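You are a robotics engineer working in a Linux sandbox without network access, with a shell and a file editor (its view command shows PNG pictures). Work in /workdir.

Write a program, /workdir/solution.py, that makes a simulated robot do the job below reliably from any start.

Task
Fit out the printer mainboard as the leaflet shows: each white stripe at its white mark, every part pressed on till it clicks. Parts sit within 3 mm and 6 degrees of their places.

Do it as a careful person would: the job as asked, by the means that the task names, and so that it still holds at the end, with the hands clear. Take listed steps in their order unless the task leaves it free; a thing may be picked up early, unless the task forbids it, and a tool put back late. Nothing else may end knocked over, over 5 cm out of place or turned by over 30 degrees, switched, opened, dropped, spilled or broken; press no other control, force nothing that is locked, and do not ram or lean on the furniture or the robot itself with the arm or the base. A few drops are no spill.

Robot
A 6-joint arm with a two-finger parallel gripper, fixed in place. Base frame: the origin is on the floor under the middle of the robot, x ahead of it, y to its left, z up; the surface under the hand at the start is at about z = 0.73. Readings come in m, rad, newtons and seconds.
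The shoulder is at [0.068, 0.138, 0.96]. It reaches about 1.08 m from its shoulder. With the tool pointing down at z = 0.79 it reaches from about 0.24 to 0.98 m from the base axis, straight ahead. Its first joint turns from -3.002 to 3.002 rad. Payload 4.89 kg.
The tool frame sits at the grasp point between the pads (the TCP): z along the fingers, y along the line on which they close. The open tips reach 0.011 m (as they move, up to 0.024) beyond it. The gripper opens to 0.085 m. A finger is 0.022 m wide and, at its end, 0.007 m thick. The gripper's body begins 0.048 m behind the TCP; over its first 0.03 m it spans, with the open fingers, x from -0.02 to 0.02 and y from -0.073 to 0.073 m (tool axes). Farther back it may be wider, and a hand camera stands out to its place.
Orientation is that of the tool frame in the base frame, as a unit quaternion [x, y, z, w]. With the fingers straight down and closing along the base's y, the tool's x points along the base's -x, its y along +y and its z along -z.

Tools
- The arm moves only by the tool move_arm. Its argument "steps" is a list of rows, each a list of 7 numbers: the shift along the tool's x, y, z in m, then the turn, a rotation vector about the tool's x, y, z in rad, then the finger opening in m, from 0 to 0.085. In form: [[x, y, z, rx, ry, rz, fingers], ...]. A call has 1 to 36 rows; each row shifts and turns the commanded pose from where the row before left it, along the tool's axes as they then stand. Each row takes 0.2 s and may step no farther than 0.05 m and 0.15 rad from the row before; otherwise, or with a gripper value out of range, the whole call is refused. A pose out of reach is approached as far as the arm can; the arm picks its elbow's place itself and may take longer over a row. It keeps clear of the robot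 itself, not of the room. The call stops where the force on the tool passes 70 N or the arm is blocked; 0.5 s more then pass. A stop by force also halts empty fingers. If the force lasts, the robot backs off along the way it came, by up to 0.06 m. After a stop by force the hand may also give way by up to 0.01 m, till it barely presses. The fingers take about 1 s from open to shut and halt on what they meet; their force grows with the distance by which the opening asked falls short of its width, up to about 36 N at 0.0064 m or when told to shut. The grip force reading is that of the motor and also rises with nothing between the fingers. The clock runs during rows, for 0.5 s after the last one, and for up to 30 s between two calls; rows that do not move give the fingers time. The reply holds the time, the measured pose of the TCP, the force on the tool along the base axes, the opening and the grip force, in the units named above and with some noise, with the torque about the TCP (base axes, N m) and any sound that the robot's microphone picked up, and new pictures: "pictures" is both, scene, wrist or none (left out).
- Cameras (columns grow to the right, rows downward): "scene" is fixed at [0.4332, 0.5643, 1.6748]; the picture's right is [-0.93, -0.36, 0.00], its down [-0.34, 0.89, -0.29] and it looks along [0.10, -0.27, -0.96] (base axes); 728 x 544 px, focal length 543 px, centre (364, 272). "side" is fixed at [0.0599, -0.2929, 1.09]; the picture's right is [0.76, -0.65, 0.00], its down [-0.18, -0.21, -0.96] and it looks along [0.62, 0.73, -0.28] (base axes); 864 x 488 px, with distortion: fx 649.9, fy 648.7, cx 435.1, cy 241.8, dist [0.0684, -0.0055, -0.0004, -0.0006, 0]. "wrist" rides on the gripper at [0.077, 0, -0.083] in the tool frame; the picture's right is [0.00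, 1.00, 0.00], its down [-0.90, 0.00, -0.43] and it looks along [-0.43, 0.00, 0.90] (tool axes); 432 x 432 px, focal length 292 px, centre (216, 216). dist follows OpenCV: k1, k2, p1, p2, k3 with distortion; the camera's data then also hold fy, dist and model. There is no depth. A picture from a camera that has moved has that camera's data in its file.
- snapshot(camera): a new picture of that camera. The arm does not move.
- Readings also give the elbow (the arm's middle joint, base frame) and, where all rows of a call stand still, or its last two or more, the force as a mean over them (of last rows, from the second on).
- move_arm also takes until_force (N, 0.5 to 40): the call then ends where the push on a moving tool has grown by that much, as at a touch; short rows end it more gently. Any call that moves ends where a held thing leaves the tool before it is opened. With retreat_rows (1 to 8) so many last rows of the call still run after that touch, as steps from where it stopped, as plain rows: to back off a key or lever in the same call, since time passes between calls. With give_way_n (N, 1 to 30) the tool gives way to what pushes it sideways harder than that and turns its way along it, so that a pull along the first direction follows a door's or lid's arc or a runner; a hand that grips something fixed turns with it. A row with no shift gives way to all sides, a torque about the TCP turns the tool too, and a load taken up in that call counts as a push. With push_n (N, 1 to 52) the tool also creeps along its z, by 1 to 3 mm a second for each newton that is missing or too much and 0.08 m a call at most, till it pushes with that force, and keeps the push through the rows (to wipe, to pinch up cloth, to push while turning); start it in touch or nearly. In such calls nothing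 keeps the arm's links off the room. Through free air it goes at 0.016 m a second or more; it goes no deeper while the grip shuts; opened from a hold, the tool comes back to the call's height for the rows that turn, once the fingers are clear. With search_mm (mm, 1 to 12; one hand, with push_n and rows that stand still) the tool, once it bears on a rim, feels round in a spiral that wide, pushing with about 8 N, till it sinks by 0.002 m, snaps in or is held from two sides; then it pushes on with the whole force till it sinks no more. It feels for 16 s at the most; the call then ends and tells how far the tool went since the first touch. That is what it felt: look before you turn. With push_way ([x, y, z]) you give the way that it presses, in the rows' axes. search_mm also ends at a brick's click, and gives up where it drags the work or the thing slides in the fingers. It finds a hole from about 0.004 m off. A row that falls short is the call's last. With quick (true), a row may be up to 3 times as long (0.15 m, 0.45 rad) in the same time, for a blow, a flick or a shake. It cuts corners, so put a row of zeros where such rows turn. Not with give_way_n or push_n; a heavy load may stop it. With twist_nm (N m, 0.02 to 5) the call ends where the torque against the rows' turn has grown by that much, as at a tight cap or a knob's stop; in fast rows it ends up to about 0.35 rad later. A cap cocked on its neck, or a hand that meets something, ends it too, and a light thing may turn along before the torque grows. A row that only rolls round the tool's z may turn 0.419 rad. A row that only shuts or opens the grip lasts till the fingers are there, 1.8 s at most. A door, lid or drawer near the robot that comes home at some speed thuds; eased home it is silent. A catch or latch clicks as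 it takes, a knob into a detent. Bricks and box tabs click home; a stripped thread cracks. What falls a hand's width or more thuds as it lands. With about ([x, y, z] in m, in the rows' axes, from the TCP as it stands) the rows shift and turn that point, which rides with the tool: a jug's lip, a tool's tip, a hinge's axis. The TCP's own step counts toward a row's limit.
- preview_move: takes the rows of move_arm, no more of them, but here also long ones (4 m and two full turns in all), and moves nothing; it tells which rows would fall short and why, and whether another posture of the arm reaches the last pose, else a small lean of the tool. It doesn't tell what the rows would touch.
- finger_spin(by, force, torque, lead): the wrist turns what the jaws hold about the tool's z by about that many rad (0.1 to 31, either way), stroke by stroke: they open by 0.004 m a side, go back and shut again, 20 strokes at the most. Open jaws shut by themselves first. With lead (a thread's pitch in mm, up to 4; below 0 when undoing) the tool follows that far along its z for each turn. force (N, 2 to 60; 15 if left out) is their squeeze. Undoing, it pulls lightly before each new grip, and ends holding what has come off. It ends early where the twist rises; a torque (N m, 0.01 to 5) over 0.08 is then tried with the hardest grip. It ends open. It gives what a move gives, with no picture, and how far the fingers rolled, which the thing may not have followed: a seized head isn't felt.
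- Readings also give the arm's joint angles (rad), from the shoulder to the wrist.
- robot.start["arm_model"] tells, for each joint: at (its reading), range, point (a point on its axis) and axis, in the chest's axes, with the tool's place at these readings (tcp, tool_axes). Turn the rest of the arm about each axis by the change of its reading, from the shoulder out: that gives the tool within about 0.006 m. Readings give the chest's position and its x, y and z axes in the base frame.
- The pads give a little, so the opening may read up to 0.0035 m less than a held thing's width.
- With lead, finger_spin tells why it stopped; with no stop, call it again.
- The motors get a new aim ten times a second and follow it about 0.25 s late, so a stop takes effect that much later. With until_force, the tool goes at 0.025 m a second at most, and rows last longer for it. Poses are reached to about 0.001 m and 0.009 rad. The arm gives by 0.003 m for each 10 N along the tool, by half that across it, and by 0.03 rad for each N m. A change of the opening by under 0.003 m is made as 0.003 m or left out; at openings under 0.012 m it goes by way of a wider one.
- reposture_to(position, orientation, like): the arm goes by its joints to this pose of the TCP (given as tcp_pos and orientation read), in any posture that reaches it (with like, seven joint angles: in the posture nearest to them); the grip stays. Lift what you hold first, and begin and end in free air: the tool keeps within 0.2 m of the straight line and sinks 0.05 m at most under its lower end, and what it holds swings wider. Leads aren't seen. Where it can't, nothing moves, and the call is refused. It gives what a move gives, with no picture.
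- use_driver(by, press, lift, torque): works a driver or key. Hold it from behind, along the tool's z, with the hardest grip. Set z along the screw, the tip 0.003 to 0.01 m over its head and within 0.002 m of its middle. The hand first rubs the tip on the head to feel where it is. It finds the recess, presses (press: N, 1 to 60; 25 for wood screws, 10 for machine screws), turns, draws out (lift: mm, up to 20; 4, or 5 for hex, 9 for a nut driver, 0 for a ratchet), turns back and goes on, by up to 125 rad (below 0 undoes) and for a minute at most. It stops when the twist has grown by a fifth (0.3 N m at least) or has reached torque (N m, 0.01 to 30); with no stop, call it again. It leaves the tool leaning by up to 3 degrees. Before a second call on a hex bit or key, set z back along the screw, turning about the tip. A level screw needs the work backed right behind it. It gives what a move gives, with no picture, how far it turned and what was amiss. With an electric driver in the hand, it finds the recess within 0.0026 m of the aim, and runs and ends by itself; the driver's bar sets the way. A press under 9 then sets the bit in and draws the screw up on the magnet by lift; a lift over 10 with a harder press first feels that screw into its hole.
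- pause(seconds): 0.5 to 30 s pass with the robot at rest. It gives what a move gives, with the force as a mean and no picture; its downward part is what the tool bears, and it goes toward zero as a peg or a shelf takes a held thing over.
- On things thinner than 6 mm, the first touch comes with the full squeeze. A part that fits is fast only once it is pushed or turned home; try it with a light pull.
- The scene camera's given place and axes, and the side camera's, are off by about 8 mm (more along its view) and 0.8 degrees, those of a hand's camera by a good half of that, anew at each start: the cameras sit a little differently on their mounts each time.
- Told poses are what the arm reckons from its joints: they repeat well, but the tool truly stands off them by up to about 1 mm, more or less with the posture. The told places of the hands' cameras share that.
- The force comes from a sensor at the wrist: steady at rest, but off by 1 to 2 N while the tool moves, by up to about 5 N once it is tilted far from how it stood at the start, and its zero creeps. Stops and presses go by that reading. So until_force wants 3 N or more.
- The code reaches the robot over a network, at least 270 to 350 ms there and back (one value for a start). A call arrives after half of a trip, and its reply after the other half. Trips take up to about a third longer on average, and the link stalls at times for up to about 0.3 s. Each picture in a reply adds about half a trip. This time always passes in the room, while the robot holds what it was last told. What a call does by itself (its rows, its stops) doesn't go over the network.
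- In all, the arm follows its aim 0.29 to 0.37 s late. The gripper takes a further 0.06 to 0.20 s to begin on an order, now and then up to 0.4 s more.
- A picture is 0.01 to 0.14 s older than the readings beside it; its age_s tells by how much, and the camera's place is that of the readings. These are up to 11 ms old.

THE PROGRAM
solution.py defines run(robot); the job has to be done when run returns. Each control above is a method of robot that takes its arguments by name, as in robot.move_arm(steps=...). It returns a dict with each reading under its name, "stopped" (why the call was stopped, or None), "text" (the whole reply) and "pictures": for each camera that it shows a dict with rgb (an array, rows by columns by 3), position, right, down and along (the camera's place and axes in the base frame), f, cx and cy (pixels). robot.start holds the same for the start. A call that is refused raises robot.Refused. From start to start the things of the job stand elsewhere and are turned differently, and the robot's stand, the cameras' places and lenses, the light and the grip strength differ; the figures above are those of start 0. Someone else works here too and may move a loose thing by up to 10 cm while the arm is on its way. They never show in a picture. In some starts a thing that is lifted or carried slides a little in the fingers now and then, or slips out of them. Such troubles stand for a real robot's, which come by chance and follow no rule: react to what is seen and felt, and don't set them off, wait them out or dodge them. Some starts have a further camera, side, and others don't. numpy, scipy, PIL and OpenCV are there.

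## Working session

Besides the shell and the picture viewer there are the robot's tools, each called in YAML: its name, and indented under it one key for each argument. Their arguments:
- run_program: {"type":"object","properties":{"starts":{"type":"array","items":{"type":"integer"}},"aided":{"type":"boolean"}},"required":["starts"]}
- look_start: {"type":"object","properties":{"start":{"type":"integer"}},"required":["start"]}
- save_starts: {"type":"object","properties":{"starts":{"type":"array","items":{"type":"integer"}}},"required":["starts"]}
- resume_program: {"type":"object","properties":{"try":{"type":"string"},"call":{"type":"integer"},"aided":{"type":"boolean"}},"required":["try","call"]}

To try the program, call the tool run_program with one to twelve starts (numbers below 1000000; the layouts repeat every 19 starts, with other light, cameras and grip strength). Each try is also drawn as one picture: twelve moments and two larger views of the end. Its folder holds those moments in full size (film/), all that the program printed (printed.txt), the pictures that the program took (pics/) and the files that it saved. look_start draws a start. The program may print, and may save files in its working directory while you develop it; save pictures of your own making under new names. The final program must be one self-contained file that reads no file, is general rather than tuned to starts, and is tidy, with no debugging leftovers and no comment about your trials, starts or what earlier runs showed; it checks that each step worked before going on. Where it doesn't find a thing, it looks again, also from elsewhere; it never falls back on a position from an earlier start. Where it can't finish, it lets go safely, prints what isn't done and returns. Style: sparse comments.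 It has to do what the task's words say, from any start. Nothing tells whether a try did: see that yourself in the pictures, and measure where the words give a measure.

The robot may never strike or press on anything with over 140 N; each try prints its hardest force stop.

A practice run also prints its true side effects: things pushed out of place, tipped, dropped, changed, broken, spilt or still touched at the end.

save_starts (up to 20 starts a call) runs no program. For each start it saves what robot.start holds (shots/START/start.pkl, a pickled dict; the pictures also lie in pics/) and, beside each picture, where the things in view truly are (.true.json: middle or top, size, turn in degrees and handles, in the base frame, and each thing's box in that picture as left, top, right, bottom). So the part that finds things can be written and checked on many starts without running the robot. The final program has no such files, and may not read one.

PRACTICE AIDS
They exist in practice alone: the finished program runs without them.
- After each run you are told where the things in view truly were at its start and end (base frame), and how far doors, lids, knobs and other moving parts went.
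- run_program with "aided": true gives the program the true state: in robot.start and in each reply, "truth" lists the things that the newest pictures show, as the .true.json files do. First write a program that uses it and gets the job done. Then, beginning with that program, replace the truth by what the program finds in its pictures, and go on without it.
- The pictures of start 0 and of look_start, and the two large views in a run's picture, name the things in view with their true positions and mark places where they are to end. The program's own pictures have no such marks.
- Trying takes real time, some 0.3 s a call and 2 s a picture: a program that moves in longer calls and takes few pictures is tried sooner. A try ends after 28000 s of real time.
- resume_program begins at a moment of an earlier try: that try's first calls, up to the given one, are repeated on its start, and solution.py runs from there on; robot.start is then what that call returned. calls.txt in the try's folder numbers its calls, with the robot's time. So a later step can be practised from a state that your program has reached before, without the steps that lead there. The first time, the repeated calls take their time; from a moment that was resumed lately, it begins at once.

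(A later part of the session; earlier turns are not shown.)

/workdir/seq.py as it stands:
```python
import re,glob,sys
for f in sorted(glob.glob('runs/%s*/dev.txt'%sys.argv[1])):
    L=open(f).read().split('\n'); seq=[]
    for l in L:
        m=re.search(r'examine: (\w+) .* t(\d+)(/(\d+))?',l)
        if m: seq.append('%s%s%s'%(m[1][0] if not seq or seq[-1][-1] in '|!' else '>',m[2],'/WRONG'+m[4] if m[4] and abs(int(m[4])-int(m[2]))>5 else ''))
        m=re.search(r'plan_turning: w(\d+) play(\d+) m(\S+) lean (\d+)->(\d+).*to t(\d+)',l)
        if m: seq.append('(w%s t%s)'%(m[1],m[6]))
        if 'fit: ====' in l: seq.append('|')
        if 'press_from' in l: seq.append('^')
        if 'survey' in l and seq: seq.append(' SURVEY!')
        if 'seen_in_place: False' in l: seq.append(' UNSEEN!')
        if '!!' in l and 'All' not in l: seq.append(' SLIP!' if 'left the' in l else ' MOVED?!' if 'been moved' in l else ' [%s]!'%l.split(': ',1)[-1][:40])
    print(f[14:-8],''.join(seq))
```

run_program:
  starts: [20,24,27,28,32,33,35,36,37,16,14,3]
  aided: true

```text
start 20: the program ran to its end; ended at 768 s after 263 calls; force stops 0; side effects: none; picture: runs/008_start20/film.png
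truly, at the start (base frame, m): stepper driver middle [0.582, 0.467, 0.747], turned 141.0 degrees; stepper driver middle [0.668, 0.446, 0.747], turned -39.0 degrees; stepper driver middle [0.589, 0.357, 0.747], turned 164.0 degrees; stepper driver middle [0.53, 0.432, 0.747], turned -4.0 degrees; terminal block middle [0.614, 0.516, 0.747], turned -125.0 degrees; bed relay middle [0.645, 0.038, 0.75], turned -92.0 degrees; radio module middle [0.656, -0.031, 0.746], turned 36.0 degrees; fan bridge middle [0.729, 0.23, 0.759], turned -90.0 degrees
truly, at the end (base frame, m): stepper driver middle [0.64, 0.213, 0.757], turned -90.0 degrees; stepper driver middle [0.64, 0.247, 0.757], turned -90.0 degrees; stepper driver middle [0.64, 0.179, 0.757], turned -90.0 degrees; stepper driver middle [0.64, 0.281, 0.757], turned -90.0 degrees; terminal block middle [0.581, 0.286, 0.757], turned -91.0 degrees; bed relay middle [0.585, 0.231, 0.759], turned -90.0 degrees; radio module middle [0.587, 0.176, 0.754], turned -90.0 degrees; fan bridge middle [0.64, 0.23, 0.768], turned -90.0 degrees; printer mainboard middle [0.613, 0.23, 0.747], turned -90.0 degrees; printer spares board middle [0.635, 0.23, 0.737], turned -90.0 degrees; mainboard leaflet middle [0.893, 0.201, 0.863], turned -95.0 degrees
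terminal block: stopped in row 8: the held thing left the tool; the commanded pose is now the measured one
radio module: stopped in row 2: the held thing left the tool; the commanded pose is now the measured one
All parts are pressed on.

start 24: the program ran to its end; ended at 746 s after 255 calls; force stops 0; side effects: none; picture: runs/008_start24/film.png
truly, at the start (base frame, m): stepper driver middle [0.47, 0.569, 0.747], turned 14.0 degrees; stepper driver middle [0.6, 0.477, 0.747], turned 165.0 degrees; stepper driver middle [0.584, 0.596, 0.747], turned 37.0 degrees; stepper driver middle [0.643, 0.594, 0.747], turned 136.0 degrees; terminal block middle [0.467, 0.318, 0.748], turned 84.0 degrees; bed relay middle [0.67, 0.147, 0.75], turned 107.0 degrees; radio module middle [0.553, 0.162, 0.746], turned 162.0 degrees; fan bridge middle [0.679, 0.33, 0.759], turned -90.0 degrees; printer mainboard middle [0.563, 0.33, 0.747], turned -90.0 degrees; printer spares board middle [0.585, 0.33, 0.737], turned -90.0 degrees
truly, at the end (base frame, m): stepper driver middle [0.59, 0.382, 0.757], turned -90.0 degrees; stepper driver middle [0.59, 0.28, 0.757], turned -90.0 degrees; stepper driver middle [0.59, 0.348, 0.757], turned -91.0 degrees; stepper driver middle [0.59, 0.314, 0.757], turned -90.0 degrees; terminal block middle [0.531, 0.386, 0.757], turned -90.0 degrees; bed relay middle [0.535, 0.331, 0.758], turned 90.0 degrees; radio module middle [0.537, 0.276, 0.754], turned -90.0 degrees; fan bridge middle [0.59, 0.331, 0.768], turned -90.0 degrees; printer mainboard middle [0.563, 0.331, 0.747], turned -90.0 degrees; printer spares board middle [0.585, 0.33, 0.737], turned -90.0 degrees; mainboard leaflet middle [0.849, 0.226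, 0.863], turned -82.0 degrees
All parts are pressed on.

start 27: the program ran to its end; ended at 730 s after 238 calls; force stops 0; side effects: none; picture: runs/008_start27/film.png
truly, at the start (base frame, m): stepper driver middle [0.702, 0.558, 0.747], turned -36.0 degrees; stepper driver middle [0.769, 0.429, 0.747], turned -84.0 degrees; stepper driver middle [0.576, 0.516, 0.747], turned 55.0 degrees; stepper driver middle [0.57, 0.213, 0.747], turned -87.0 degrees; terminal block middle [0.621, 0.542, 0.748], turned 69.0 degrees; bed relay middle [0.765, 0.074, 0.75], turned -124.0 degrees; radio module middle [0.589, 0.008, 0.746], turned 14.0 degrees; fan bridge middle [0.779, 0.28, 0.759], turned -90.0 degrees
truly, at the end (base frame, m): stepper driver middle [0.69, 0.263, 0.757], turned -90.0 degrees; stepper driver middle [0.69, 0.331, 0.757], turned -90.0 degrees; stepper driver middle [0.69, 0.297, 0.757], turned -90.0 degrees; stepper driver middle [0.69, 0.229, 0.757], turned -90.0 degrees; terminal block middle [0.631, 0.335, 0.757], turned -90.0 degrees; bed relay middle [0.635, 0.28, 0.759], turned -90.0 degrees; radio module middle [0.637, 0.225, 0.754], turned -90.0 degrees; fan bridge middle [0.69, 0.28, 0.768], turned -90.0 degrees; printer mainboard middle [0.663, 0.28, 0.747], turned -90.0 degrees; printer spares board middle [0.685, 0.28, 0.737], turned -90.0 degrees; mainboard leaflet middle [0.969, 0.229, 0.863], turned -85.0 degrees
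All parts are pressed on.

start 28: the program ran to its end; ended at 765 s after 261 calls; force stops 0; side effects: none; picture: runs/008_start28/film.png
truly, at the start (base frame, m): stepper driver middle [0.632, 0.551, 0.747], turned -76.0 degrees; stepper driver middle [0.745, 0.46, 0.747], turned 34.0 degrees; stepper driver middle [0.518, 0.6, 0.747], turned 14.0 degrees; stepper driver middle [0.552, 0.546, 0.747], turned -148.0 degrees; terminal block middle [0.704, 0.601, 0.748], turned 89.0 degrees; bed relay middle [0.766, 0.158, 0.747], turned -118.0 degrees; radio module middle [0.629, 0.128, 0.746], turned 89.0 degrees; fan bridge middle [0.729, 0.33, 0.759], turned -90.0 degrees; printer mainboard middle [0.613, 0.33, 0.747], turned -90.0 degrees; printer spares board middle [0.635, 0.33, 0.737], turned -90.0 degrees
truly, at the end (base frame, m): stepper driver middle [0.64, 0.347, 0.757], turned -90.0 degrees; stepper driver middle [0.64, 0.381, 0.757], turned -90.0 degrees; stepper driver middle [0.64, 0.279, 0.757], turned -90.0 degrees; stepper driver middle [0.64, 0.313, 0.757], turned -90.0 degrees; terminal block middle [0.581, 0.385, 0.757], turned -90.0 degrees; bed relay middle [0.585, 0.33, 0.759], turned -90.0 degrees; radio module middle [0.587, 0.275, 0.754], turned -90.0 degrees; fan bridge middle [0.64, 0.33, 0.768], turned -90.0 degrees; printer mainboard middle [0.613, 0.33, 0.747], turned -90.0 degrees; printer spares board middle [0.635, 0.33, 0.737], turned -90.0 degrees; mainboard leaflet middle [0.925, 0.403, 0.863], turned -91.0 degrees
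radio module: the radio module may have been moved
All parts are pressed on.

start 32: the program ran to its end; ended at 751 s after 256 calls; force stops 0; side effects: none; picture: runs/008_start32/film.png
truly, at the start (base frame, m): stepper driver middle [0.595, 0.392, 0.74], turned 123.0 degrees; stepper driver middle [0.819, 0.518, 0.747], turned -125.0 degrees; stepper driver middle [0.66, 0.459, 0.747], turned 21.0 degrees; stepper driver middle [0.629, 0.537, 0.747], turned 12.0 degrees; terminal block middle [0.733, 0.452, 0.748], turned 9.0 degrees; bed relay middle [0.848, 0.16, 0.75], turned 116.0 degrees; radio module middle [0.616, 0.147, 0.746], turned 150.0 degrees; fan bridge middle [0.829, 0.33, 0.759], turned -90.0 degrees; printer mainboard middle [0.713, 0.33, 0.747], turned -90.0 degrees; printer spares board middle [0.735, 0.33, 0.737], turned -90.0 degrees
truly, at the end (base frame, m): stepper driver middle [0.741, 0.279, 0.757], turned -90.0 degrees; stepper driver middle [0.741, 0.313, 0.757], turned -90.0 degrees; stepper driver middle [0.741, 0.381, 0.757], turned -90.0 degrees; stepper driver middle [0.741, 0.347, 0.757], turned -90.0 degrees; terminal block middle [0.682, 0.385, 0.757], turned -90.0 degrees; bed relay middle [0.686, 0.33, 0.758], turned 90.0 degrees; radio module middle [0.688, 0.275, 0.754], turned -90.0 degrees; fan bridge middle [0.741, 0.33, 0.768], turned -90.0 degrees; printer mainboard middle [0.714, 0.33, 0.747], turned -90.0 degrees; printer spares board middle [0.735, 0.33, 0.737], turned -90.0 degrees; mainboard leaflet middle [1.036, 0.293, 0.863], turned -87.0 degrees
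All parts are pressed on.

start 33: the program ran to its end; ended at 939 s after 303 calls; force stops 0; side effects: none; picture: runs/008_start33/film.png
truly, at the start (base frame, m): stepper driver middle [0.677, 0.568, 0.747], turned -76.0 degrees; stepper driver middle [0.789, 0.525, 0.747], turned 116.0 degrees; stepper driver middle [0.673, 0.47, 0.747], turned -8.0 degrees; stepper driver middle [0.839, 0.595, 0.747], turned -36.0 degrees; terminal block middle [0.596, 0.542, 0.738], turned -108.0 degrees; bed relay middle [0.838, 0.131, 0.75], turned 16.0 degrees; radio module middle [0.689, 0.146, 0.746], turned 149.0 degrees; fan bridge middle [0.853, 0.366, 0.759], turned 95.0 degrees; yellow bench cloth middle [0.806, -0.133, 0.749], its own corners [[0.742, -0.066, 0.739], [0.791, -0.137, 0.73], [0.779, -0.179, 0.742], [0.86, -0.062, 0.731]], 25% lying open
truly, at the end (base frame, m): stepper driver middle [0.741, 0.347, 0.757], turned -90.0 degrees; stepper driver middle [0.741, 0.313, 0.757], turned -90.0 degrees; stepper driver middle [0.741, 0.381, 0.757], turned -90.0 degrees; stepper driver middle [0.741, 0.279, 0.757], turned -90.0 degrees; terminal block middle [0.682, 0.385, 0.757], turned -90.0 degrees; bed relay middle [0.686, 0.33, 0.759], turned 90.0 degrees; radio module middle [0.688, 0.275, 0.754], turned -91.0 degrees; fan bridge middle [0.741, 0.33, 0.768], turned 90.0 degrees; printer mainboard middle [0.714, 0.33, 0.747], turned -90.0 degrees; printer spares board middle [0.735, 0.33, 0.737], turned -90.0 degrees; mainboard leaflet middle [1.024, 0.342, 0.863], turned -91.0 degrees
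stepper driver: the stepper driver may have been moved
stepper driver: the stepper driver may have been moved
All parts are pressed on.

start 35: the program ran to its end; ended at 988 s after 340 calls; force stops 0; side effects: none; picture: runs/008_start35/film.png
truly, at the start (base frame, m): stepper driver middle [0.535, 0.41, 0.747], turned -20.0 degrees; stepper driver middle [0.765, 0.145, 0.742], turned 0.0 degrees; stepper driver middle [0.524, 0.579, 0.74], turned 101.0 degrees; stepper driver middle [0.543, 0.119, 0.747], turned -4.0 degrees; terminal block middle [0.569, 0.583, 0.738], turned -156.0 degrees; bed relay middle [0.646, 0.141, 0.75], turned -168.0 degrees; radio module middle [0.55, 0.006, 0.746], turned -117.0 degrees; fan bridge middle [0.774, 0.296, 0.747], turned -90.0 degrees; printer mainboard middle [0.613, 0.28, 0.747], turned -90.0 degrees; printer spares board middle [0.635, 0.28, 0.737], turned -90.0 degrees
truly, at the end (base frame, m): stepper driver middle [0.641, 0.331, 0.757], turned -90.0 degrees; stepper driver middle [0.641, 0.263, 0.757], turned -90.0 degrees; stepper driver middle [0.641, 0.229, 0.757], turned -90.0 degrees; stepper driver middle [0.641, 0.297, 0.757], turned -90.0 degrees; terminal block middle [0.582, 0.335, 0.757], turned -90.0 degrees; bed relay middle [0.586, 0.28, 0.758], turned -90.0 degrees; radio module middle [0.588, 0.225, 0.754], turned -89.0 degrees; fan bridge middle [0.641, 0.28, 0.768], turned -90.0 degrees; printer mainboard middle [0.614, 0.28, 0.747], turned -90.0 degrees; printer spares board middle [0.635, 0.28, 0.737], turned -90.0 degrees; mainboard leaflet middle [0.903, 0.311, 0.863], turned -92.0 degrees
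stepper driver: stopped in row 5: the held thing left the tool; the commanded pose is now the measured one
fan bridge: stopped in row 1: the held thing left the tool; the commanded pose is now the measured one
All parts are pressed on.

start 36: the program ran to its end; ended at 733 s after 258 calls; force stops 0; side effects: none; picture: runs/008_start36/film.png
truly, at the start (base frame, m): stepper driver middle [0.518, 0.437, 0.747], turned -28.0 degrees; stepper driver middle [0.663, 0.489, 0.747], turned 135.0 degrees; stepper driver middle [0.598, 0.619, 0.743], turned 103.0 degrees; stepper driver middle [0.624, 0.155, 0.747], turned 138.0 degrees; terminal block middle [0.537, 0.5, 0.748], turned 96.0 degrees; bed relay middle [0.722, 0.165, 0.75], turned 16.0 degrees; radio module middle [0.557, 0.108, 0.746], turned 2.0 degrees; fan bridge middle [0.736, 0.428, 0.759], turned -93.0 degrees; yellow bench cloth middle [0.706, -0.133, 0.749], its own corners [[0.642, -0.066, 0.739], [0.691, -0.137, 0.73], [0.679, -0.179, 0.742], [0.76, -0.062, 0.731]], 25% lying open; printer mainboard middle [0.613, 0.33, 0.747], turned -90.0 degrees; printer spares board middle [0.635, 0.33, 0.737], turned -90.0 degrees
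truly, at the end (base frame, m): stepper driver middle [0.641, 0.381, 0.757], turned -91.0 degrees; stepper driver middle [0.641, 0.313, 0.757], turned -90.0 degrees; stepper driver middle [0.641, 0.347, 0.757], turned -91.0 degrees; stepper driver middle [0.641, 0.279, 0.757], turned -90.0 degrees; terminal block middle [0.582, 0.385, 0.757], turned -90.0 degrees; bed relay middle [0.586, 0.33, 0.758], turned 90.0 degrees; radio module middle [0.588, 0.275, 0.754], turned -90.0 degrees; fan bridge middle [0.641, 0.33, 0.768], turned -90.0 degrees; printer mainboard middle [0.614, 0.33, 0.747], turned -90.0 degrees; printer spares board middle [0.635, 0.33, 0.737], turned -90.0 degrees; mainboard leaflet middle [0.91, 0.351, 0.863], turned -90.0 degrees
stepper driver: stopped in row 4: the held thing left the tool; the commanded pose is now the measured one
All parts are pressed on.

start 37: the program ran to its end; ended at 752 s after 255 calls; force stops 0; side effects: none; picture: runs/008_start37/film.png
truly, at the start (base frame, m): stepper driver middle [0.475, 0.588, 0.747], turned -73.0 degrees; stepper driver middle [0.699, 0.562, 0.747], turned 54.0 degrees; stepper driver middle [0.688, 0.621, 0.747], turned 177.0 degrees; stepper driver middle [0.549, 0.658, 0.747], turned -151.0 degrees; terminal block middle [0.457, 0.393, 0.746], turned 147.0 degrees; bed relay middle [0.696, 0.232, 0.75], turned 151.0 degrees; radio module middle [0.656, 0.146, 0.746], turned -109.0 degrees; fan bridge middle [0.683, 0.432, 0.759], turned 105.0 degrees; printer mainboard middle [0.563, 0.38, 0.747], turned -90.0 degrees; printer spares board middle [0.585, 0.38, 0.737], turned -90.0 degrees; yellow bench cloth middle [0.656, -0.083, 0.749], its own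 corners [[0.592, -0.016, 0.739], [0.641, -0.087, 0.73], [0.629, -0.129, 0.742], [0.71, -0.012, 0.731]], 25% lying open
truly, at the end (base frame, m): stepper driver middle [0.591, 0.431, 0.757], turned -90.0 degrees; stepper driver middle [0.591, 0.329, 0.757], turned -90.0 degrees; stepper driver middle [0.591, 0.363, 0.757], turned -89.0 degrees; stepper driver middle [0.591, 0.397, 0.757], turned -90.0 degrees; terminal block middle [0.532, 0.436, 0.757], turned -90.0 degrees; bed relay middle [0.536, 0.381, 0.758], turned 90.0 degrees; radio module middle [0.538, 0.326, 0.754], turned -90.0 degrees; fan bridge middle [0.591, 0.38, 0.768], turned 90.0 degrees; printer mainboard middle [0.564, 0.38, 0.747], turned -90.0 degrees; printer spares board middle [0.585, 0.38, 0.737], turned -90.0 degrees; mainboard leaflet middle [0.848, 0.459, 0.863], turned -91.0 degrees
All parts are pressed on.

start 16: the program ran to its end; ended at 1094 s after 371 calls; force stops 0; side effects: none; picture: runs/008_start16/film.png
truly, at the start (base frame, m): stepper driver middle [0.535, 0.41, 0.747], turned -20.0 degrees; stepper driver middle [0.765, 0.145, 0.742], turned 0.0 degrees; stepper driver middle [0.524, 0.579, 0.74], turned 101.0 degrees; stepper driver middle [0.543, 0.119, 0.747], turned -4.0 degrees; terminal block middle [0.569, 0.583, 0.738], turned -156.0 degrees; bed relay middle [0.646, 0.141, 0.75], turned -168.0 degrees; radio module middle [0.55, 0.006, 0.746], turned -117.0 degrees; fan bridge middle [0.774, 0.296, 0.747], turned -90.0 degrees; printer mainboard middle [0.613, 0.28, 0.747], turned -90.0 degrees; printer spares board middle [0.635, 0.28, 0.737], turned -90.0 degrees
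truly, at the end (base frame, m): stepper driver middle [0.641, 0.332, 0.757], turned -90.0 degrees; stepper driver middle [0.641, 0.23, 0.757], turned -90.0 degrees; stepper driver middle [0.641, 0.264, 0.757], turned -90.0 degrees; stepper driver middle [0.641, 0.298, 0.757], turned -90.0 degrees; terminal block middle [0.582, 0.336, 0.757], turned -90.0 degrees; bed relay middle [0.586, 0.281, 0.758], turned 90.0 degrees; radio module middle [0.588, 0.226, 0.754], turned -90.0 degrees; fan bridge middle [0.641, 0.281, 0.768], turned 90.0 degrees; printer mainboard middle [0.614, 0.281, 0.747], turned -90.0 degrees; printer spares board middle [0.636, 0.28, 0.737], turned -90.0 degrees; mainboard leaflet middle [0.903, 0.311, 0.863], turned -92.0 degrees
stepper driver: the stepper driver is not where it was seen
bed relay: stopped in row 5: the held thing left the tool; the commanded pose is now the measured one
All parts are pressed on.

start 14: the program ran to its end; ended at 925 s after 301 calls; force stops 0; side effects: none; picture: runs/008_start14/film.png
truly, at the start (base frame, m): stepper driver middle [0.677, 0.568, 0.747], turned -76.0 degrees; stepper driver middle [0.789, 0.525, 0.747], turned 116.0 degrees; stepper driver middle [0.673, 0.47, 0.747], turned -8.0 degrees; stepper driver middle [0.839, 0.595, 0.747], turned -36.0 degrees; terminal block middle [0.596, 0.542, 0.738], turned -108.0 degrees; bed relay middle [0.838, 0.131, 0.75], turned 16.0 degrees; radio module middle [0.689, 0.146, 0.746], turned 149.0 degrees; fan bridge middle [0.853, 0.366, 0.759], turned 95.0 degrees; yellow bench cloth middle [0.806, -0.133, 0.749], its own corners [[0.742, -0.066, 0.739], [0.791, -0.137, 0.73], [0.779, -0.179, 0.742], [0.86, -0.062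, 0.731]], 25% lying open
truly, at the end (base frame, m): stepper driver middle [0.74, 0.347, 0.757], turned -89.0 degrees; stepper driver middle [0.74, 0.313, 0.757], turned -90.0 degrees; stepper driver middle [0.74, 0.381, 0.757], turned -90.0 degrees; stepper driver middle [0.74, 0.279, 0.757], turned -89.0 degrees; terminal block middle [0.681, 0.385, 0.757], turned -89.0 degrees; bed relay middle [0.685, 0.33, 0.758], turned 91.0 degrees; radio module middle [0.687, 0.275, 0.754], turned -89.0 degrees; fan bridge middle [0.74, 0.33, 0.768], turned 90.0 degrees; printer mainboard middle [0.713, 0.33, 0.747], turned -90.0 degrees; printer spares board middle [0.735, 0.33, 0.737], turned -90.0 degrees; mainboard leaflet middle [1.024, 0.342, 0.863], turned -91.0 degrees
stepper driver: the stepper driver is not where it was seen
stepper driver: the stepper driver may have been moved
All parts are pressed on.

start 3: the program ran to its end; ended at 837 s after 284 calls; force stops 0; side effects: none; picture: runs/008_start3/film.png
truly, at the start (base frame, m): stepper driver middle [0.564, 0.478, 0.74], turned 105.0 degrees; stepper driver middle [0.66, 0.343, 0.747], turned -170.0 degrees; stepper driver middle [0.471, 0.256, 0.747], turned -4.0 degrees; stepper driver middle [0.699, 0.406, 0.747], turned 39.0 degrees; terminal block middle [0.506, 0.34, 0.748], turned -105.0 degrees; bed relay middle [0.669, 0.029, 0.75], turned 128.0 degrees; radio module middle [0.488, 0.031, 0.746], turned 40.0 degrees; fan bridge middle [0.679, 0.18, 0.759], turned -90.0 degrees
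truly, at the end (base frame, m): stepper driver middle [0.59, 0.129, 0.757], turned -90.0 degrees; stepper driver middle [0.591, 0.197, 0.757], turned -91.0 degrees; stepper driver middle [0.591, 0.231, 0.757], turned -91.0 degrees; stepper driver middle [0.59, 0.163, 0.757], turned -91.0 degrees; terminal block middle [0.532, 0.235, 0.757], turned -90.0 degrees; bed relay middle [0.535, 0.18, 0.758], turned 90.0 degrees; radio module middle [0.537, 0.125, 0.755], turned -91.0 degrees; fan bridge middle [0.59, 0.18, 0.768], turned -90.0 degrees; printer mainboard middle [0.563, 0.18, 0.747], turned -90.0 degrees; printer spares board middle [0.585, 0.18, 0.737], turned -90.0 degrees; mainboard leaflet middle [0.882, 0.135, 0.863], turned -89.0 degrees
stepper driver: stopped in row 8: the held thing left the tool; the commanded pose is now the measured one
All parts are pressed on.
```

```bash
cd /workdir && ls && wc -l src/*.py && cat build.py && python3 seq.py 008 | head -150
```

```text
ba.py
base.py
build.py
calib.pkl
d0.npy
dbg.py
dev.txt
dims.py
dims2.py
ed.py
ends.py
fits.pkl
hand_007.pkl
handfit.py
lg.py
m.png
mont.py
ortho.py
pics
pre.pkl
runs
seq.py
shots
sol.py
solution.py
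src
src_v1
start0
t_a.py
t_calib.py
t_hand.py
t_parts.py
t_plan.py
t_pre.py
t_pre2.py
t_reg.py
t_replan.py
t_rival.py
t_scan.py
t_slide.py
t_stats.py
truth.py
v
  148 src/a_geom.py
  148 src/b_shapes.py
  294 src/c_vision.py
  128 src/d_arm.py
  247 src/e_bench.py
  176 src/f_plan.py
  366 src/g_job.py
   76 src/z_dev.py
 1583 total
import glob,sys
parts=[open(f).read() for f in sorted(glob.glob('/workdir/src/[a-y]_*.py'))]
src=''.join(parts).rstrip()+'\n'
open('/workdir/sol.py','w').write(src)
if 'dev' in sys.argv: open('/workdir/solution.py','w').write(src+'\n\n'+open('/workdir/src/z_dev.py').read())
if 'final' in sys.argv: open('/workdir/solution.py','w').write(src)
14  [the stepper driver is not where it was s]!s90(w23 t17)>0|s101(w23 t17) MOVED?!s101(w23 t17)>0|s90(w23 t90)>90(w13 t0)>0|s90(w10 t90)>90(w13 t0)>0|t90(w34 t0)>0|r0|b0|f0|
16  [the stepper driver is not where it was s]!s90(w23 t17)>0|s101(w23 t17)>0|s180(w17 t101)>90(w17 t17)>0|s126(w23 t101)>101(w23 t17)>0|t90(w34 t17)>0|r0|b0 SLIP!b180(w26 t90)>90(w26 t0)>0|f72(w13 t72)>72(w40 t0)>0|
20 s90(w13 t0)>0|s90(w13 t0)>0|s90(w13 t0)>0|s90(w23 t17)>0|t25 SLIP!t0|r0 SLIP!r0|b0|f0|
24 s90(w13 t0)>0|s90(w23 t90)>90(w13 t0)>0|s90(w23 t17)>0|s90(w13 t0)>0|t0|r0|b0|f0|
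27 s90(w23 t17)>0|s90(w23 t17)>0|s101(w23 t17)>0|s90(w13 t0)>0|t0|r0|b0|f0|
28 s90(w23 t90)>90(w23 t17)>0|s90(w13 t0)>0|s90(w23 t17)>0|s90(w23 t17)>0|t0|r0 MOVED?!r0|b39|f0|
3 s90(w13 t0)>0|s90(w23 t17)>0|s101(w23 t101)>101(w23 t17)>0 SLIP!s0|s180(w23 t101)>90(w13 t0)>0|t0|r0|b0|f0|
32 s90(w23 t17)>0|s90(w23 t17)>0|s90(w13 t0)>0|s180(w23 t101)>101(w23 t17)>0|t0|r0|b0|f0|
33 s90(w23 t17)>0|s90(w13 t0) MOVED?!s101(w23 t17)>0|s90(w23 t90)>90(w13 t0)>0|s90(w10 t90)>90(w13 t0) MOVED?!s90(w13 t0)>0|t90(w34 t0)>0|r0|b0|f0|
35 s90(w23 t17)>0|s90(w13 t0) SLIP!s0|s126(w23 t101)>101(w23 t17)>0|s180(w17 t101)>101(w17 t17)>0|t90(w34 t17)>0|r0|b0|f72(w13 t72)>72(w40 t0) SLIP!f72(w40 t0)>0|
36 s90(w13 t0)>0|s104(w10 t90)>101(w17 t17)>0 SLIP!s0^|s90(w13 t0)>0|s90(w13 t0)>0|t0|r0|b0|f0|
37 s90(w13 t0)>0|s90(w23 t17)>0|s90(w13 t0)>0|s90(w23 t90)>90(w13 t0)>0|t23|r0|b0|f0|
```

```bash
cd /workdir && cat src/g_job.py
```

```text
# ---------------------------------------------------------------- the job

LOOKOUTS = [(0.52, 0.26, 1.05), (0.62, 0.3, 1.1), (0.55, -0.05, 1.08), (0.45, 0.55, 1.08), (0.5, -0.35, 1.08)]
BOARD_VIEWS = [(0.26, 0, 0), (0.24, -75, 0), (0.22, 20, -22), (0.22, 20, 18), (0.24, 115, 0)]
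LEAFLET_VIEWS = [(-0.04, -0.03, 0.27), (0.08, -0.03, 0.27), (0.16, -0.06, 0.3), (-0.12, -0.08, 0.3)]
CLOSE_UPS = [(-55, 0), (55, 0), (0, -22), (125, -18), (-125, -18)]
SURVEY = [(0.26, 0.12, 0), (0, 0.12, 0), (-0.26, 0.12, 0), (-0.26, -0.05, 0), (0, -0.05, 0), (0.26, -0.05, 0)]
SURVEY_ROUNDS = [(0.0, 1.0), (1.2, 1.0), (-1.2, 1.4)]
TRANSIT_HEIGHT, PRESS, HARD_PRESS, ATTEMPTS = 0.045, 32, 42, 30
LYING_FLAT = (2 * MM, 2 * MM, 0.05 * MM, 1e-3, 1e-3, 0.03)


def sits_at(shape, T, seat, height):
    """Whether a part stands over its seat, the right way round and at most so high."""
    off = inv(seat) @ T
    turned = min(angle_between(off, way) for way in (np.eye(4), HALF_TURN)[:1 + shape.symmetric])
    return norm(off[:2, 3]) < 2.5 * MM and off[2, 3] < height and turned < np.radians(6)


class Job:
    def __init__(self, robot):
        self.arm, self.bench = Arm(robot), None
        # The part in the fingers, its pose in the tool's frame, the grasp, and how it is to lie if put down.
        self.part = self.held = self.grasp = self.rest = None

    # Moving about

    def load(self):
        return self.part.shape.solids.at(self.held) if self.part else Boxes()

    def overhead(self):
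        """Obstacles for moves across the bench; they keep above all that may lie on it."""
        blanket = Boxes.from_mm([block(0, 0, 2000, 2000, -100, TRANSIT_HEIGHT / MM)]).at(self.bench.board)
        return blanket + self.bench.leaflet.grown(8 * MM) + self.bench.cloths.grown(8 * MM)

    def travel(self, goal, picture=False):
        arm, obstacles = self.arm, self.overhead()
        ends = np.array([arm.tool, goal])
        least = min(0, clearance(ends, arm.opening, obstacles, load=self.load(), margin=0.05).min() - MM)
        for back, rise in itertools.product((0, 0.08, 0.16), (0, 0.03, 0.07, 0.13, 0.2)):
            vias = shift(rise * Z - back * unit(ends[:, :3, 3] * (1, 1, 0))) @ ends
            stops = [ends[0], *(vias if back or rise else ()), goal]
            path = np.concatenate([glide(a, b) for a, b in zip(stops, stops[1:])])
            if clearance(path, arm.opening, obstacles, load=self.load(), margin=0.05).min() > max(least, -0.04):
                arm.follow(path, picture)
                return arm.view
        raise Trouble('no free way for the arm')

    def look_at(self, point, distance, yaw=0.0, pitch=0.0):
        """A picture of a point, from as near to the wanted side as there is room."""
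        self.arm.opening = OPEN
        sides = sorted(itertools.product(np.radians(np.arange(-150, 151, 15)), np.radians((0, -10, 10, 22)), (0, 0.03, 0.07)),
                       key=lambda side: abs(side[0]) + 2 * abs(side[1]) + 15 * side[2])
        tools = np.array([aiming(point, distance + more, yaw + a, pitch + b) for a, b, more in sides])
        free = np.flatnonzero(clearance(tools, OPEN, self.overhead()) > 2 * MM)
        if not len(free):
            raise Trouble('no place to look from')
        return self.travel(tools[free[0]], picture=True)

    def withdraw(self):
        """Up from wherever the fingers are, slowly at first."""
        for step, most in ((5 * MM, 15 * MM), (0.02, 0.1), (0.02, 0.1)):
            missing = self.bench.board[2, 3] + 0.075 - self.arm.tool[2, 3]
            if missing > 4 * MM:
                self.arm.go(backed_off(self.arm.tool, min(missing, most)), step)

    # Finding things

    def set_up(self):
        """Finds the mainboard, calibrates the wrist camera on it and measures the leaflet's stand."""
        arm = self.arm
        for place in LOOKOUTS:
            arm.go(pose(DOWN, place), picture=True)
            board = find_board(arm.view)
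            if board is not None:
                break
        else:
            raise Trouble('the mainboard was not found')
        self.bench = Bench(board)
        around = arm.view.mask(SPARES.at(board)) & ~arm.view.mask(MAINBOARD.solids.at(board)) & ~arm.view.hidden
        grey = np.median(arm.view.rgb[around], 0)
        arm.lens.cast = grey / grey.mean()
        fits = []
        for distance, yaw, pitch in BOARD_VIEWS * 2:
            view = self.look_at(board[:3, 3], distance, *np.radians((yaw, pitch)))
            T, support = fit_board(fits[0][1] if fits else board, view)
            if support > 0.4:
                fits.append((view, T))
            if len(fits) == len(BOARD_VIEWS):
                break
        else:
            raise Trouble('the camera could not be calibrated on the mainboard')
        board = self.bench.board = calibrate(arm.lens, fits[0][1], fits)[0]
        views = []
        for place in LEAFLET_VIEWS:
            views.append(self.travel(pose(turn(-0.4 * Y) @ DOWN, apply(board, place)), picture=True))
            leaflet = find_leaflet(views, board[2, 3] + TABLE_TOP) if len(views) > 1 else None
            if leaflet:
                self.bench.leaflet = leaflet
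                return
        raise Trouble('the leaflet could not be made out')

    def survey(self):
        """Looks over the bench, and again from other sides and farther out while a part is missing."""
        bench = self.bench
        for yaw, spread in SURVEY_ROUNDS:
            for spot in apply(bench.board, np.multiply(SURVEY, spread)):
                with suppress(Trouble):
                    bench.scan(self.look_at(spot, 0.35, yaw))
            if all(bench.unseen(shape) <= 0 for shape in KEY_COLOURS) and not any(map(bench.refuted, bench.loose)):
                return

    def candidate(self, shape):
        """The loose part of this shape to work on next."""
        bench = self.bench

        def trusted():
            parts = [part for part in bench.loose if part.shape is shape]
            return [part for part in parts[:len(parts) + min(bench.unseen(shape), 0)] if part.sure or bench.refuted(part) < 2]

        def bother(part):
            on_board = bench.floor(part.middle) > bench.board[2, 3] - MM
            return bench.setbacks_at(part.middle) // 2 + bench.refuted(part), not on_board, turns_left(part.T)

        if not trusted():
            self.survey()
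        if not trusted():
            bench.mistakes.clear()
            raise Trouble(f'no {shape.name} was found')
        return min(trusted(), key=bother)

    def examine(self, part, overview=True):
        """Measures the part's pose from close by, and that of its neighbours."""
        bench, shape = self.bench, part.shape
        heading = 0.6 * np.arctan2(part.middle[1], part.middle[0]) + 0.5 * bench.refuted(part)
        if overview:
            bench.scan(self.look_at(part.middle, 0.3, heading))
            alike = [other for other in bench.loose if other.shape is shape and norm(other.middle - part.middle) < 0.13]
            part = min(alike, key=lambda other: norm(other.middle - part.middle), default=part)
        first = np.sign(heading - posture(self.arm.tool)[1][0]) or 1
        views = []
        for yaw, pitch in np.radians(CLOSE_UPS):
            views.append(self.look_at(part.middle, 0.16 + 0.6 * shape.radius, heading + first * yaw, pitch))
            if len(views) > 1:
                if all(match(shape, part.T, [view]) < -0.6 for view in views[-2:]):
                    break
                for pictures in (views, views[-2:])[:len(views) - 1]:
                    T, lead = search(shape, part.middle, pictures, bench.ground, bench.mounted)
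                    if lead > (CLEAR_LEAD if len(pictures) < 4 else CLEAR_LEAD / 3):
                        bench.confirm(part, T, pictures)
                        return part
        bench.mistakes.append(Part(shape, part.T))
        bench.forget(part)
        bench.scan(self.look_at(part.middle, 0.33, heading))
        raise Trouble(f'the {shape.name} is not where it was seen')

    # Handling

    def take(self, part, grasp, rest=None):
        """Picks a part up, to set it down like `rest` or else to fit it."""
        arm, bench, shape = self.arm, self.bench, part.shape
        seen_again = bench.setbacks_at(part.middle, 2 * MM)
        arm.opening = grasp.width + grasp.play
        try:
            self.travel(backed_off(part.T @ grasp.tool, HOVER))
            if arm.go(backed_off(part.T @ grasp.tool, 26 * MM), 4 * MM, picture=True, until_force=6):
                raise Trouble(f'something is in the way over the {shape.name}')
            T, support = fit_edges(shape, part.T, [arm.view], LYING_FLAT, reaches=(4, 3, 2, 1.5))
            if support > 0.45 and norm(shape.middle(T) - part.middle) < 3 * MM:
                part.T = T
            elif not seen_again and not (support > 0.2 and norm(shape.middle(T) - part.middle) < 0.7 * MM):
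                raise Trouble(f'the {shape.name} may have been moved')
            goal = part.T @ grasp.tool
            if arm.descend(goal, 4 * MM, 4) > 2 * MM:
                raise Trouble(f'the fingers met something at the {shape.name}')
            arm.grip(grasp.width - 10 * MM, picture=rest is None)
            if not -3.5 * MM < arm.width - grasp.width < 1.5 * MM:
                arm.grip(grasp.width + grasp.play)
                raise Trouble(f'the fingers did not close on the {shape.name}')
        except Trouble:
            part.sure = False
            bench.setbacks.append(part.middle)
            raise
        bench.forget(part)
        self.part, self.grasp, self.rest = part, grasp, shape.rests[0] if rest is None else rest
        self.held = inv(grasp.tool @ shift(apply(inv(goal), arm.tool[:3, 3]) * (1, 0, 1)))
        if rest is None:
            leeway = (2 * MM, 0.3 * MM, 0.05 * MM, 1e-3, 1e-3, 1e-3)
            T, support = fit_edges(shape, arm.tool @ self.held, [arm.view], leeway, arm.tool[:3, :3], reaches=(3, 2, 1.5))
            if support > 0.5:
                self.held = inv(arm.tool) @ T
        self.withdraw()

    def holding(self):
        return self.part is not None and self.arm.width > self.arm.opening + 4 * MM

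    def look_in_hand(self):
        """Follows the part if it has slid down between the fingers. Returns whether its pose is known."""
        shape, view = self.part.shape, self.arm.view
        closing, before = view.tool[:3, 1], view.tool @ self.held
        down = unit(closing * closing[2] - Z)
        axes = np.c_[np.cross(closing, down), closing, down]
        slid, scores = climb(shape, shift(np.arange(0, 16, 3)[:, None] * MM * down) @ before, [view],
                             np.array([0.3 * MM, 0, 2 * MM, 0, 0.15, 0]), 6, 0.7, held=True, axes=axes)
        fits = [fit_edges(shape, T, [view], (0.05 * MM, 0.3 * MM, 2 * MM, 1e-3, swivel, 1e-3), axes, reaches=(3, 2, 1.5))
                for T, swivel in zip([before, *slid[np.argsort(-scores)[:2]]], (1e-3, 0.1, 0.1))]
        T, support = fits[np.argmax([support for _, support in fits] + np.array([0.15, 0, 0]))]
        self.held, self.support = inv(view.tool) @ T, support
        return support > 0.3 and angle_between(T, before) < 0.35 and abs(self.arm.width - self.grasp.width) < 3.5 * MM

    def carry(self, place, picture=False):
        """Brings the held part to just over a place."""
        self.travel(raised(place @ inv(self.held), HOVER))
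        if self.arm.go(raised(place @ inv(self.held), 0.04), 4 * MM, picture=picture, until_force=6):
            raise Trouble('it met something on its way down')
        if not self.holding():
            raise Trouble('it has slipped out of the fingers')

    def release(self, play):
        """Lets go and draws back. Returns the part as it was left."""
        part, part.T, part.sure = self.part, self.arm.tool @ self.held, False
        self.arm.grip(self.arm.width + play)
        self.part = None
        self.bench.sightings.append(part)
        self.bench.sort_out()
        self.withdraw()
        return part

    def put_down(self):
        """Sets the part down on a free spot of the spares board."""
        for last_try in (False, False, True):
            place = choose_place(self.bench, self.part, self.rest, self.grasp)
            if place is None:
                raise Trouble('there is no free place for it')
            self.bench.setbacks.append(place[:3, 3] + 0.02 * Z)
            self.carry(place)
            if self.arm.descend(raised(place @ inv(self.held), -8 * MM), 15 * MM, 3) < 17 * MM or last_try:
                self.bench.setbacks.pop()
                return self.release(PLAY[0])
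            self.withdraw()

    def press_on(self, seat):
        """Presses the held part on and lets go. Returns it as it was left."""
        arm, bench = self.arm, self.bench
        self.carry(seat, picture=True)
        if not self.look_in_hand() and not bench.setbacks_at(seat[:3, 3]):
            bench.setbacks.append(seat[:3, 3])
            raise Trouble('it has shifted in the fingers')
        board, support = fit_edges(MAINBOARD, bench.board, [arm.view], (2 * MM, 2 * MM, 0.05 * MM, 1e-4, 1e-4, 0.01),
                                   cover=bench.mounted + self.load().at(arm.tool))
        if support > 0.3:
            seat = board @ inv(bench.board) @ seat
        arm.clicks = 0
        left = arm.descend(raised(seat @ inv(self.held), -3 * MM), HEADER_HEIGHT + 6 * MM, 4) - 3 * MM
        if left > HEADER_HEIGHT + 5 * MM:
            raise Trouble(f'the {self.part.shape.name} met something over its place')
        if left < HEADER_HEIGHT - 2 * MM:
            arm.press(PRESS)
        if not arm.clicks:
            arm.press(PRESS, search_mm=4)
        return self.release(RELEASE_PLAY + MM)

    def press_from_above(self, part, seat):
        """Presses a part that stands in its place home with the shut fingers. Returns whether it is down."""
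        arm, solids = self.arm, part.shape.solids
        tops = solids.frames[:, :3, 3] + solids.halves * Z
        top = tops[tops[:, 2].argmax()]
        tools = np.array([seat @ pose(turn(k * np.pi / 2 * Z) @ DOWN, top + tip(0) * Z) for k in range(4)])
        room = clearance(tools, 0, self.bench.obstacles(part))
        goal = tools[np.where(room > LEAST_ROOM, -abs(posture(tools)[1]), -np.inf).argmax()]
        arm.opening, arm.clicks = 0.0, 0
        self.travel(raised(goal, HOVER))
        if arm.descend(raised(goal, -3 * MM), 12 * MM, 4) < 3 * MM + HEADER_HEIGHT + 3 * MM:
            arm.press(HARD_PRESS)
        down = arm.clicks or arm.tool[2, 3] - goal[2, 3] < 2.5 * MM
        self.withdraw()
        return down

    def seen_in_place(self, shape, seat):
        for yaw in (0.3, -0.9, 1.5):
            view = self.look_at(shape.middle(seat), 0.17 + shape.radius, yaw)
            T, support = fit_edges(shape, seat, [view], LYING_FLAT, cover=self.bench.mounted)
            if support > 0.35 and sits_at(shape, T, seat, 2 * MM):
                return True
        return False

    def empty_hand(self):
        """After trouble: puts down what is still held, or looks where it fell."""
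        if self.holding():
            self.withdraw()
            self.put_down()
        elif self.part:
            spot, self.part = self.part.shape.middle(self.arm.tool @ self.held), None
            self.arm.grip(self.grasp.width + RELEASE_PLAY)
            self.withdraw()
            self.bench.scan(self.look_at(np.r_[spot[:2], self.bench.board[2, 3]], 0.35))
        else:
            self.withdraw()

    def make_room(self, part, seat):
        """Moves away the nearest neighbour of a part, or of its place, that can be got at."""
        bench, around = self.bench, part.solids + part.shape.solids.at(seat)
        bench.setbacks += [part.middle] * 2
        gaps = {other: other.shape.solids.gaps(other.T, around, 0.05).min() for other in bench.loose if other is not part}
        for other in sorted((other for other in gaps if gaps[other] < 0.04), key=gaps.get):
            other = self.examine(other, overview=False)
            plan = plan_turning(bench, other)
            if plan:
                self.take(other, *plan)
                self.put_down()
                return
        raise Trouble(f'no room to take the {part.shape.name}')

    def fit(self, shape, seat):
        """Works on until a part of this shape is pressed on in the seat."""
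        bench, part = self.bench, None
        for attempt in range(ATTEMPTS):
            try:
                self.empty_hand()
                part = self.examine(part, overview=False) if part else self.examine(self.candidate(shape))
                done = sits_at(shape, part.T, seat, HEADER_HEIGHT - MM) and self.press_from_above(part, seat)
                if done:
                    pass
                elif plan := plan_fitting(bench, part, seat):
                    grasp, end = plan
                    self.take(part, grasp)
                    part = self.press_on(end)
                    done = self.arm.clicks and self.seen_in_place(shape, end)
                elif plan := plan_turning(bench, part, FIRM_GRASP - 0.06 * min(attempt, 8)):
                    self.take(part, *plan)
                    part = self.put_down()
                else:
                    part = self.make_room(part, seat)
                if done:
                    bench.fitted.append(Part(shape, seat))
                    bench.forget(part)
                    return
            except Trouble as trouble:
                print(f'{shape.name}: {trouble}')
                part = None
        raise Trouble(f'the {shape.name} could not be fitted')

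    def stand_clear(self):
        """Leaves nothing in the fingers and the hand well above the work."""
        with suppress(Trouble):
            self.empty_hand()
        with suppress(Trouble):
            if self.holding():
                self.arm.descend(raised(self.arm.tool, -0.12), 0.12, 3)
                self.release(PLAY[0])
            self.look_at(self.bench.board[:3, 3], 0.3)


def run(robot):
    job = Job(robot)
    try:
        job.set_up()
        job.survey()
        for shape, x, y in PLACES:
            job.fit(shape, job.bench.board @ shift((x * MM, y * MM, 0)))
        print('All parts are pressed on.')
    except Trouble as trouble:
        left = PLACES[len(job.bench.fitted):] if job.bench else PLACES
        print(f'Stopped: {trouble}. Not fitted:', ', '.join(shape.name for shape, _, _ in left))
    if job.bench:
        job.stand_clear()
```

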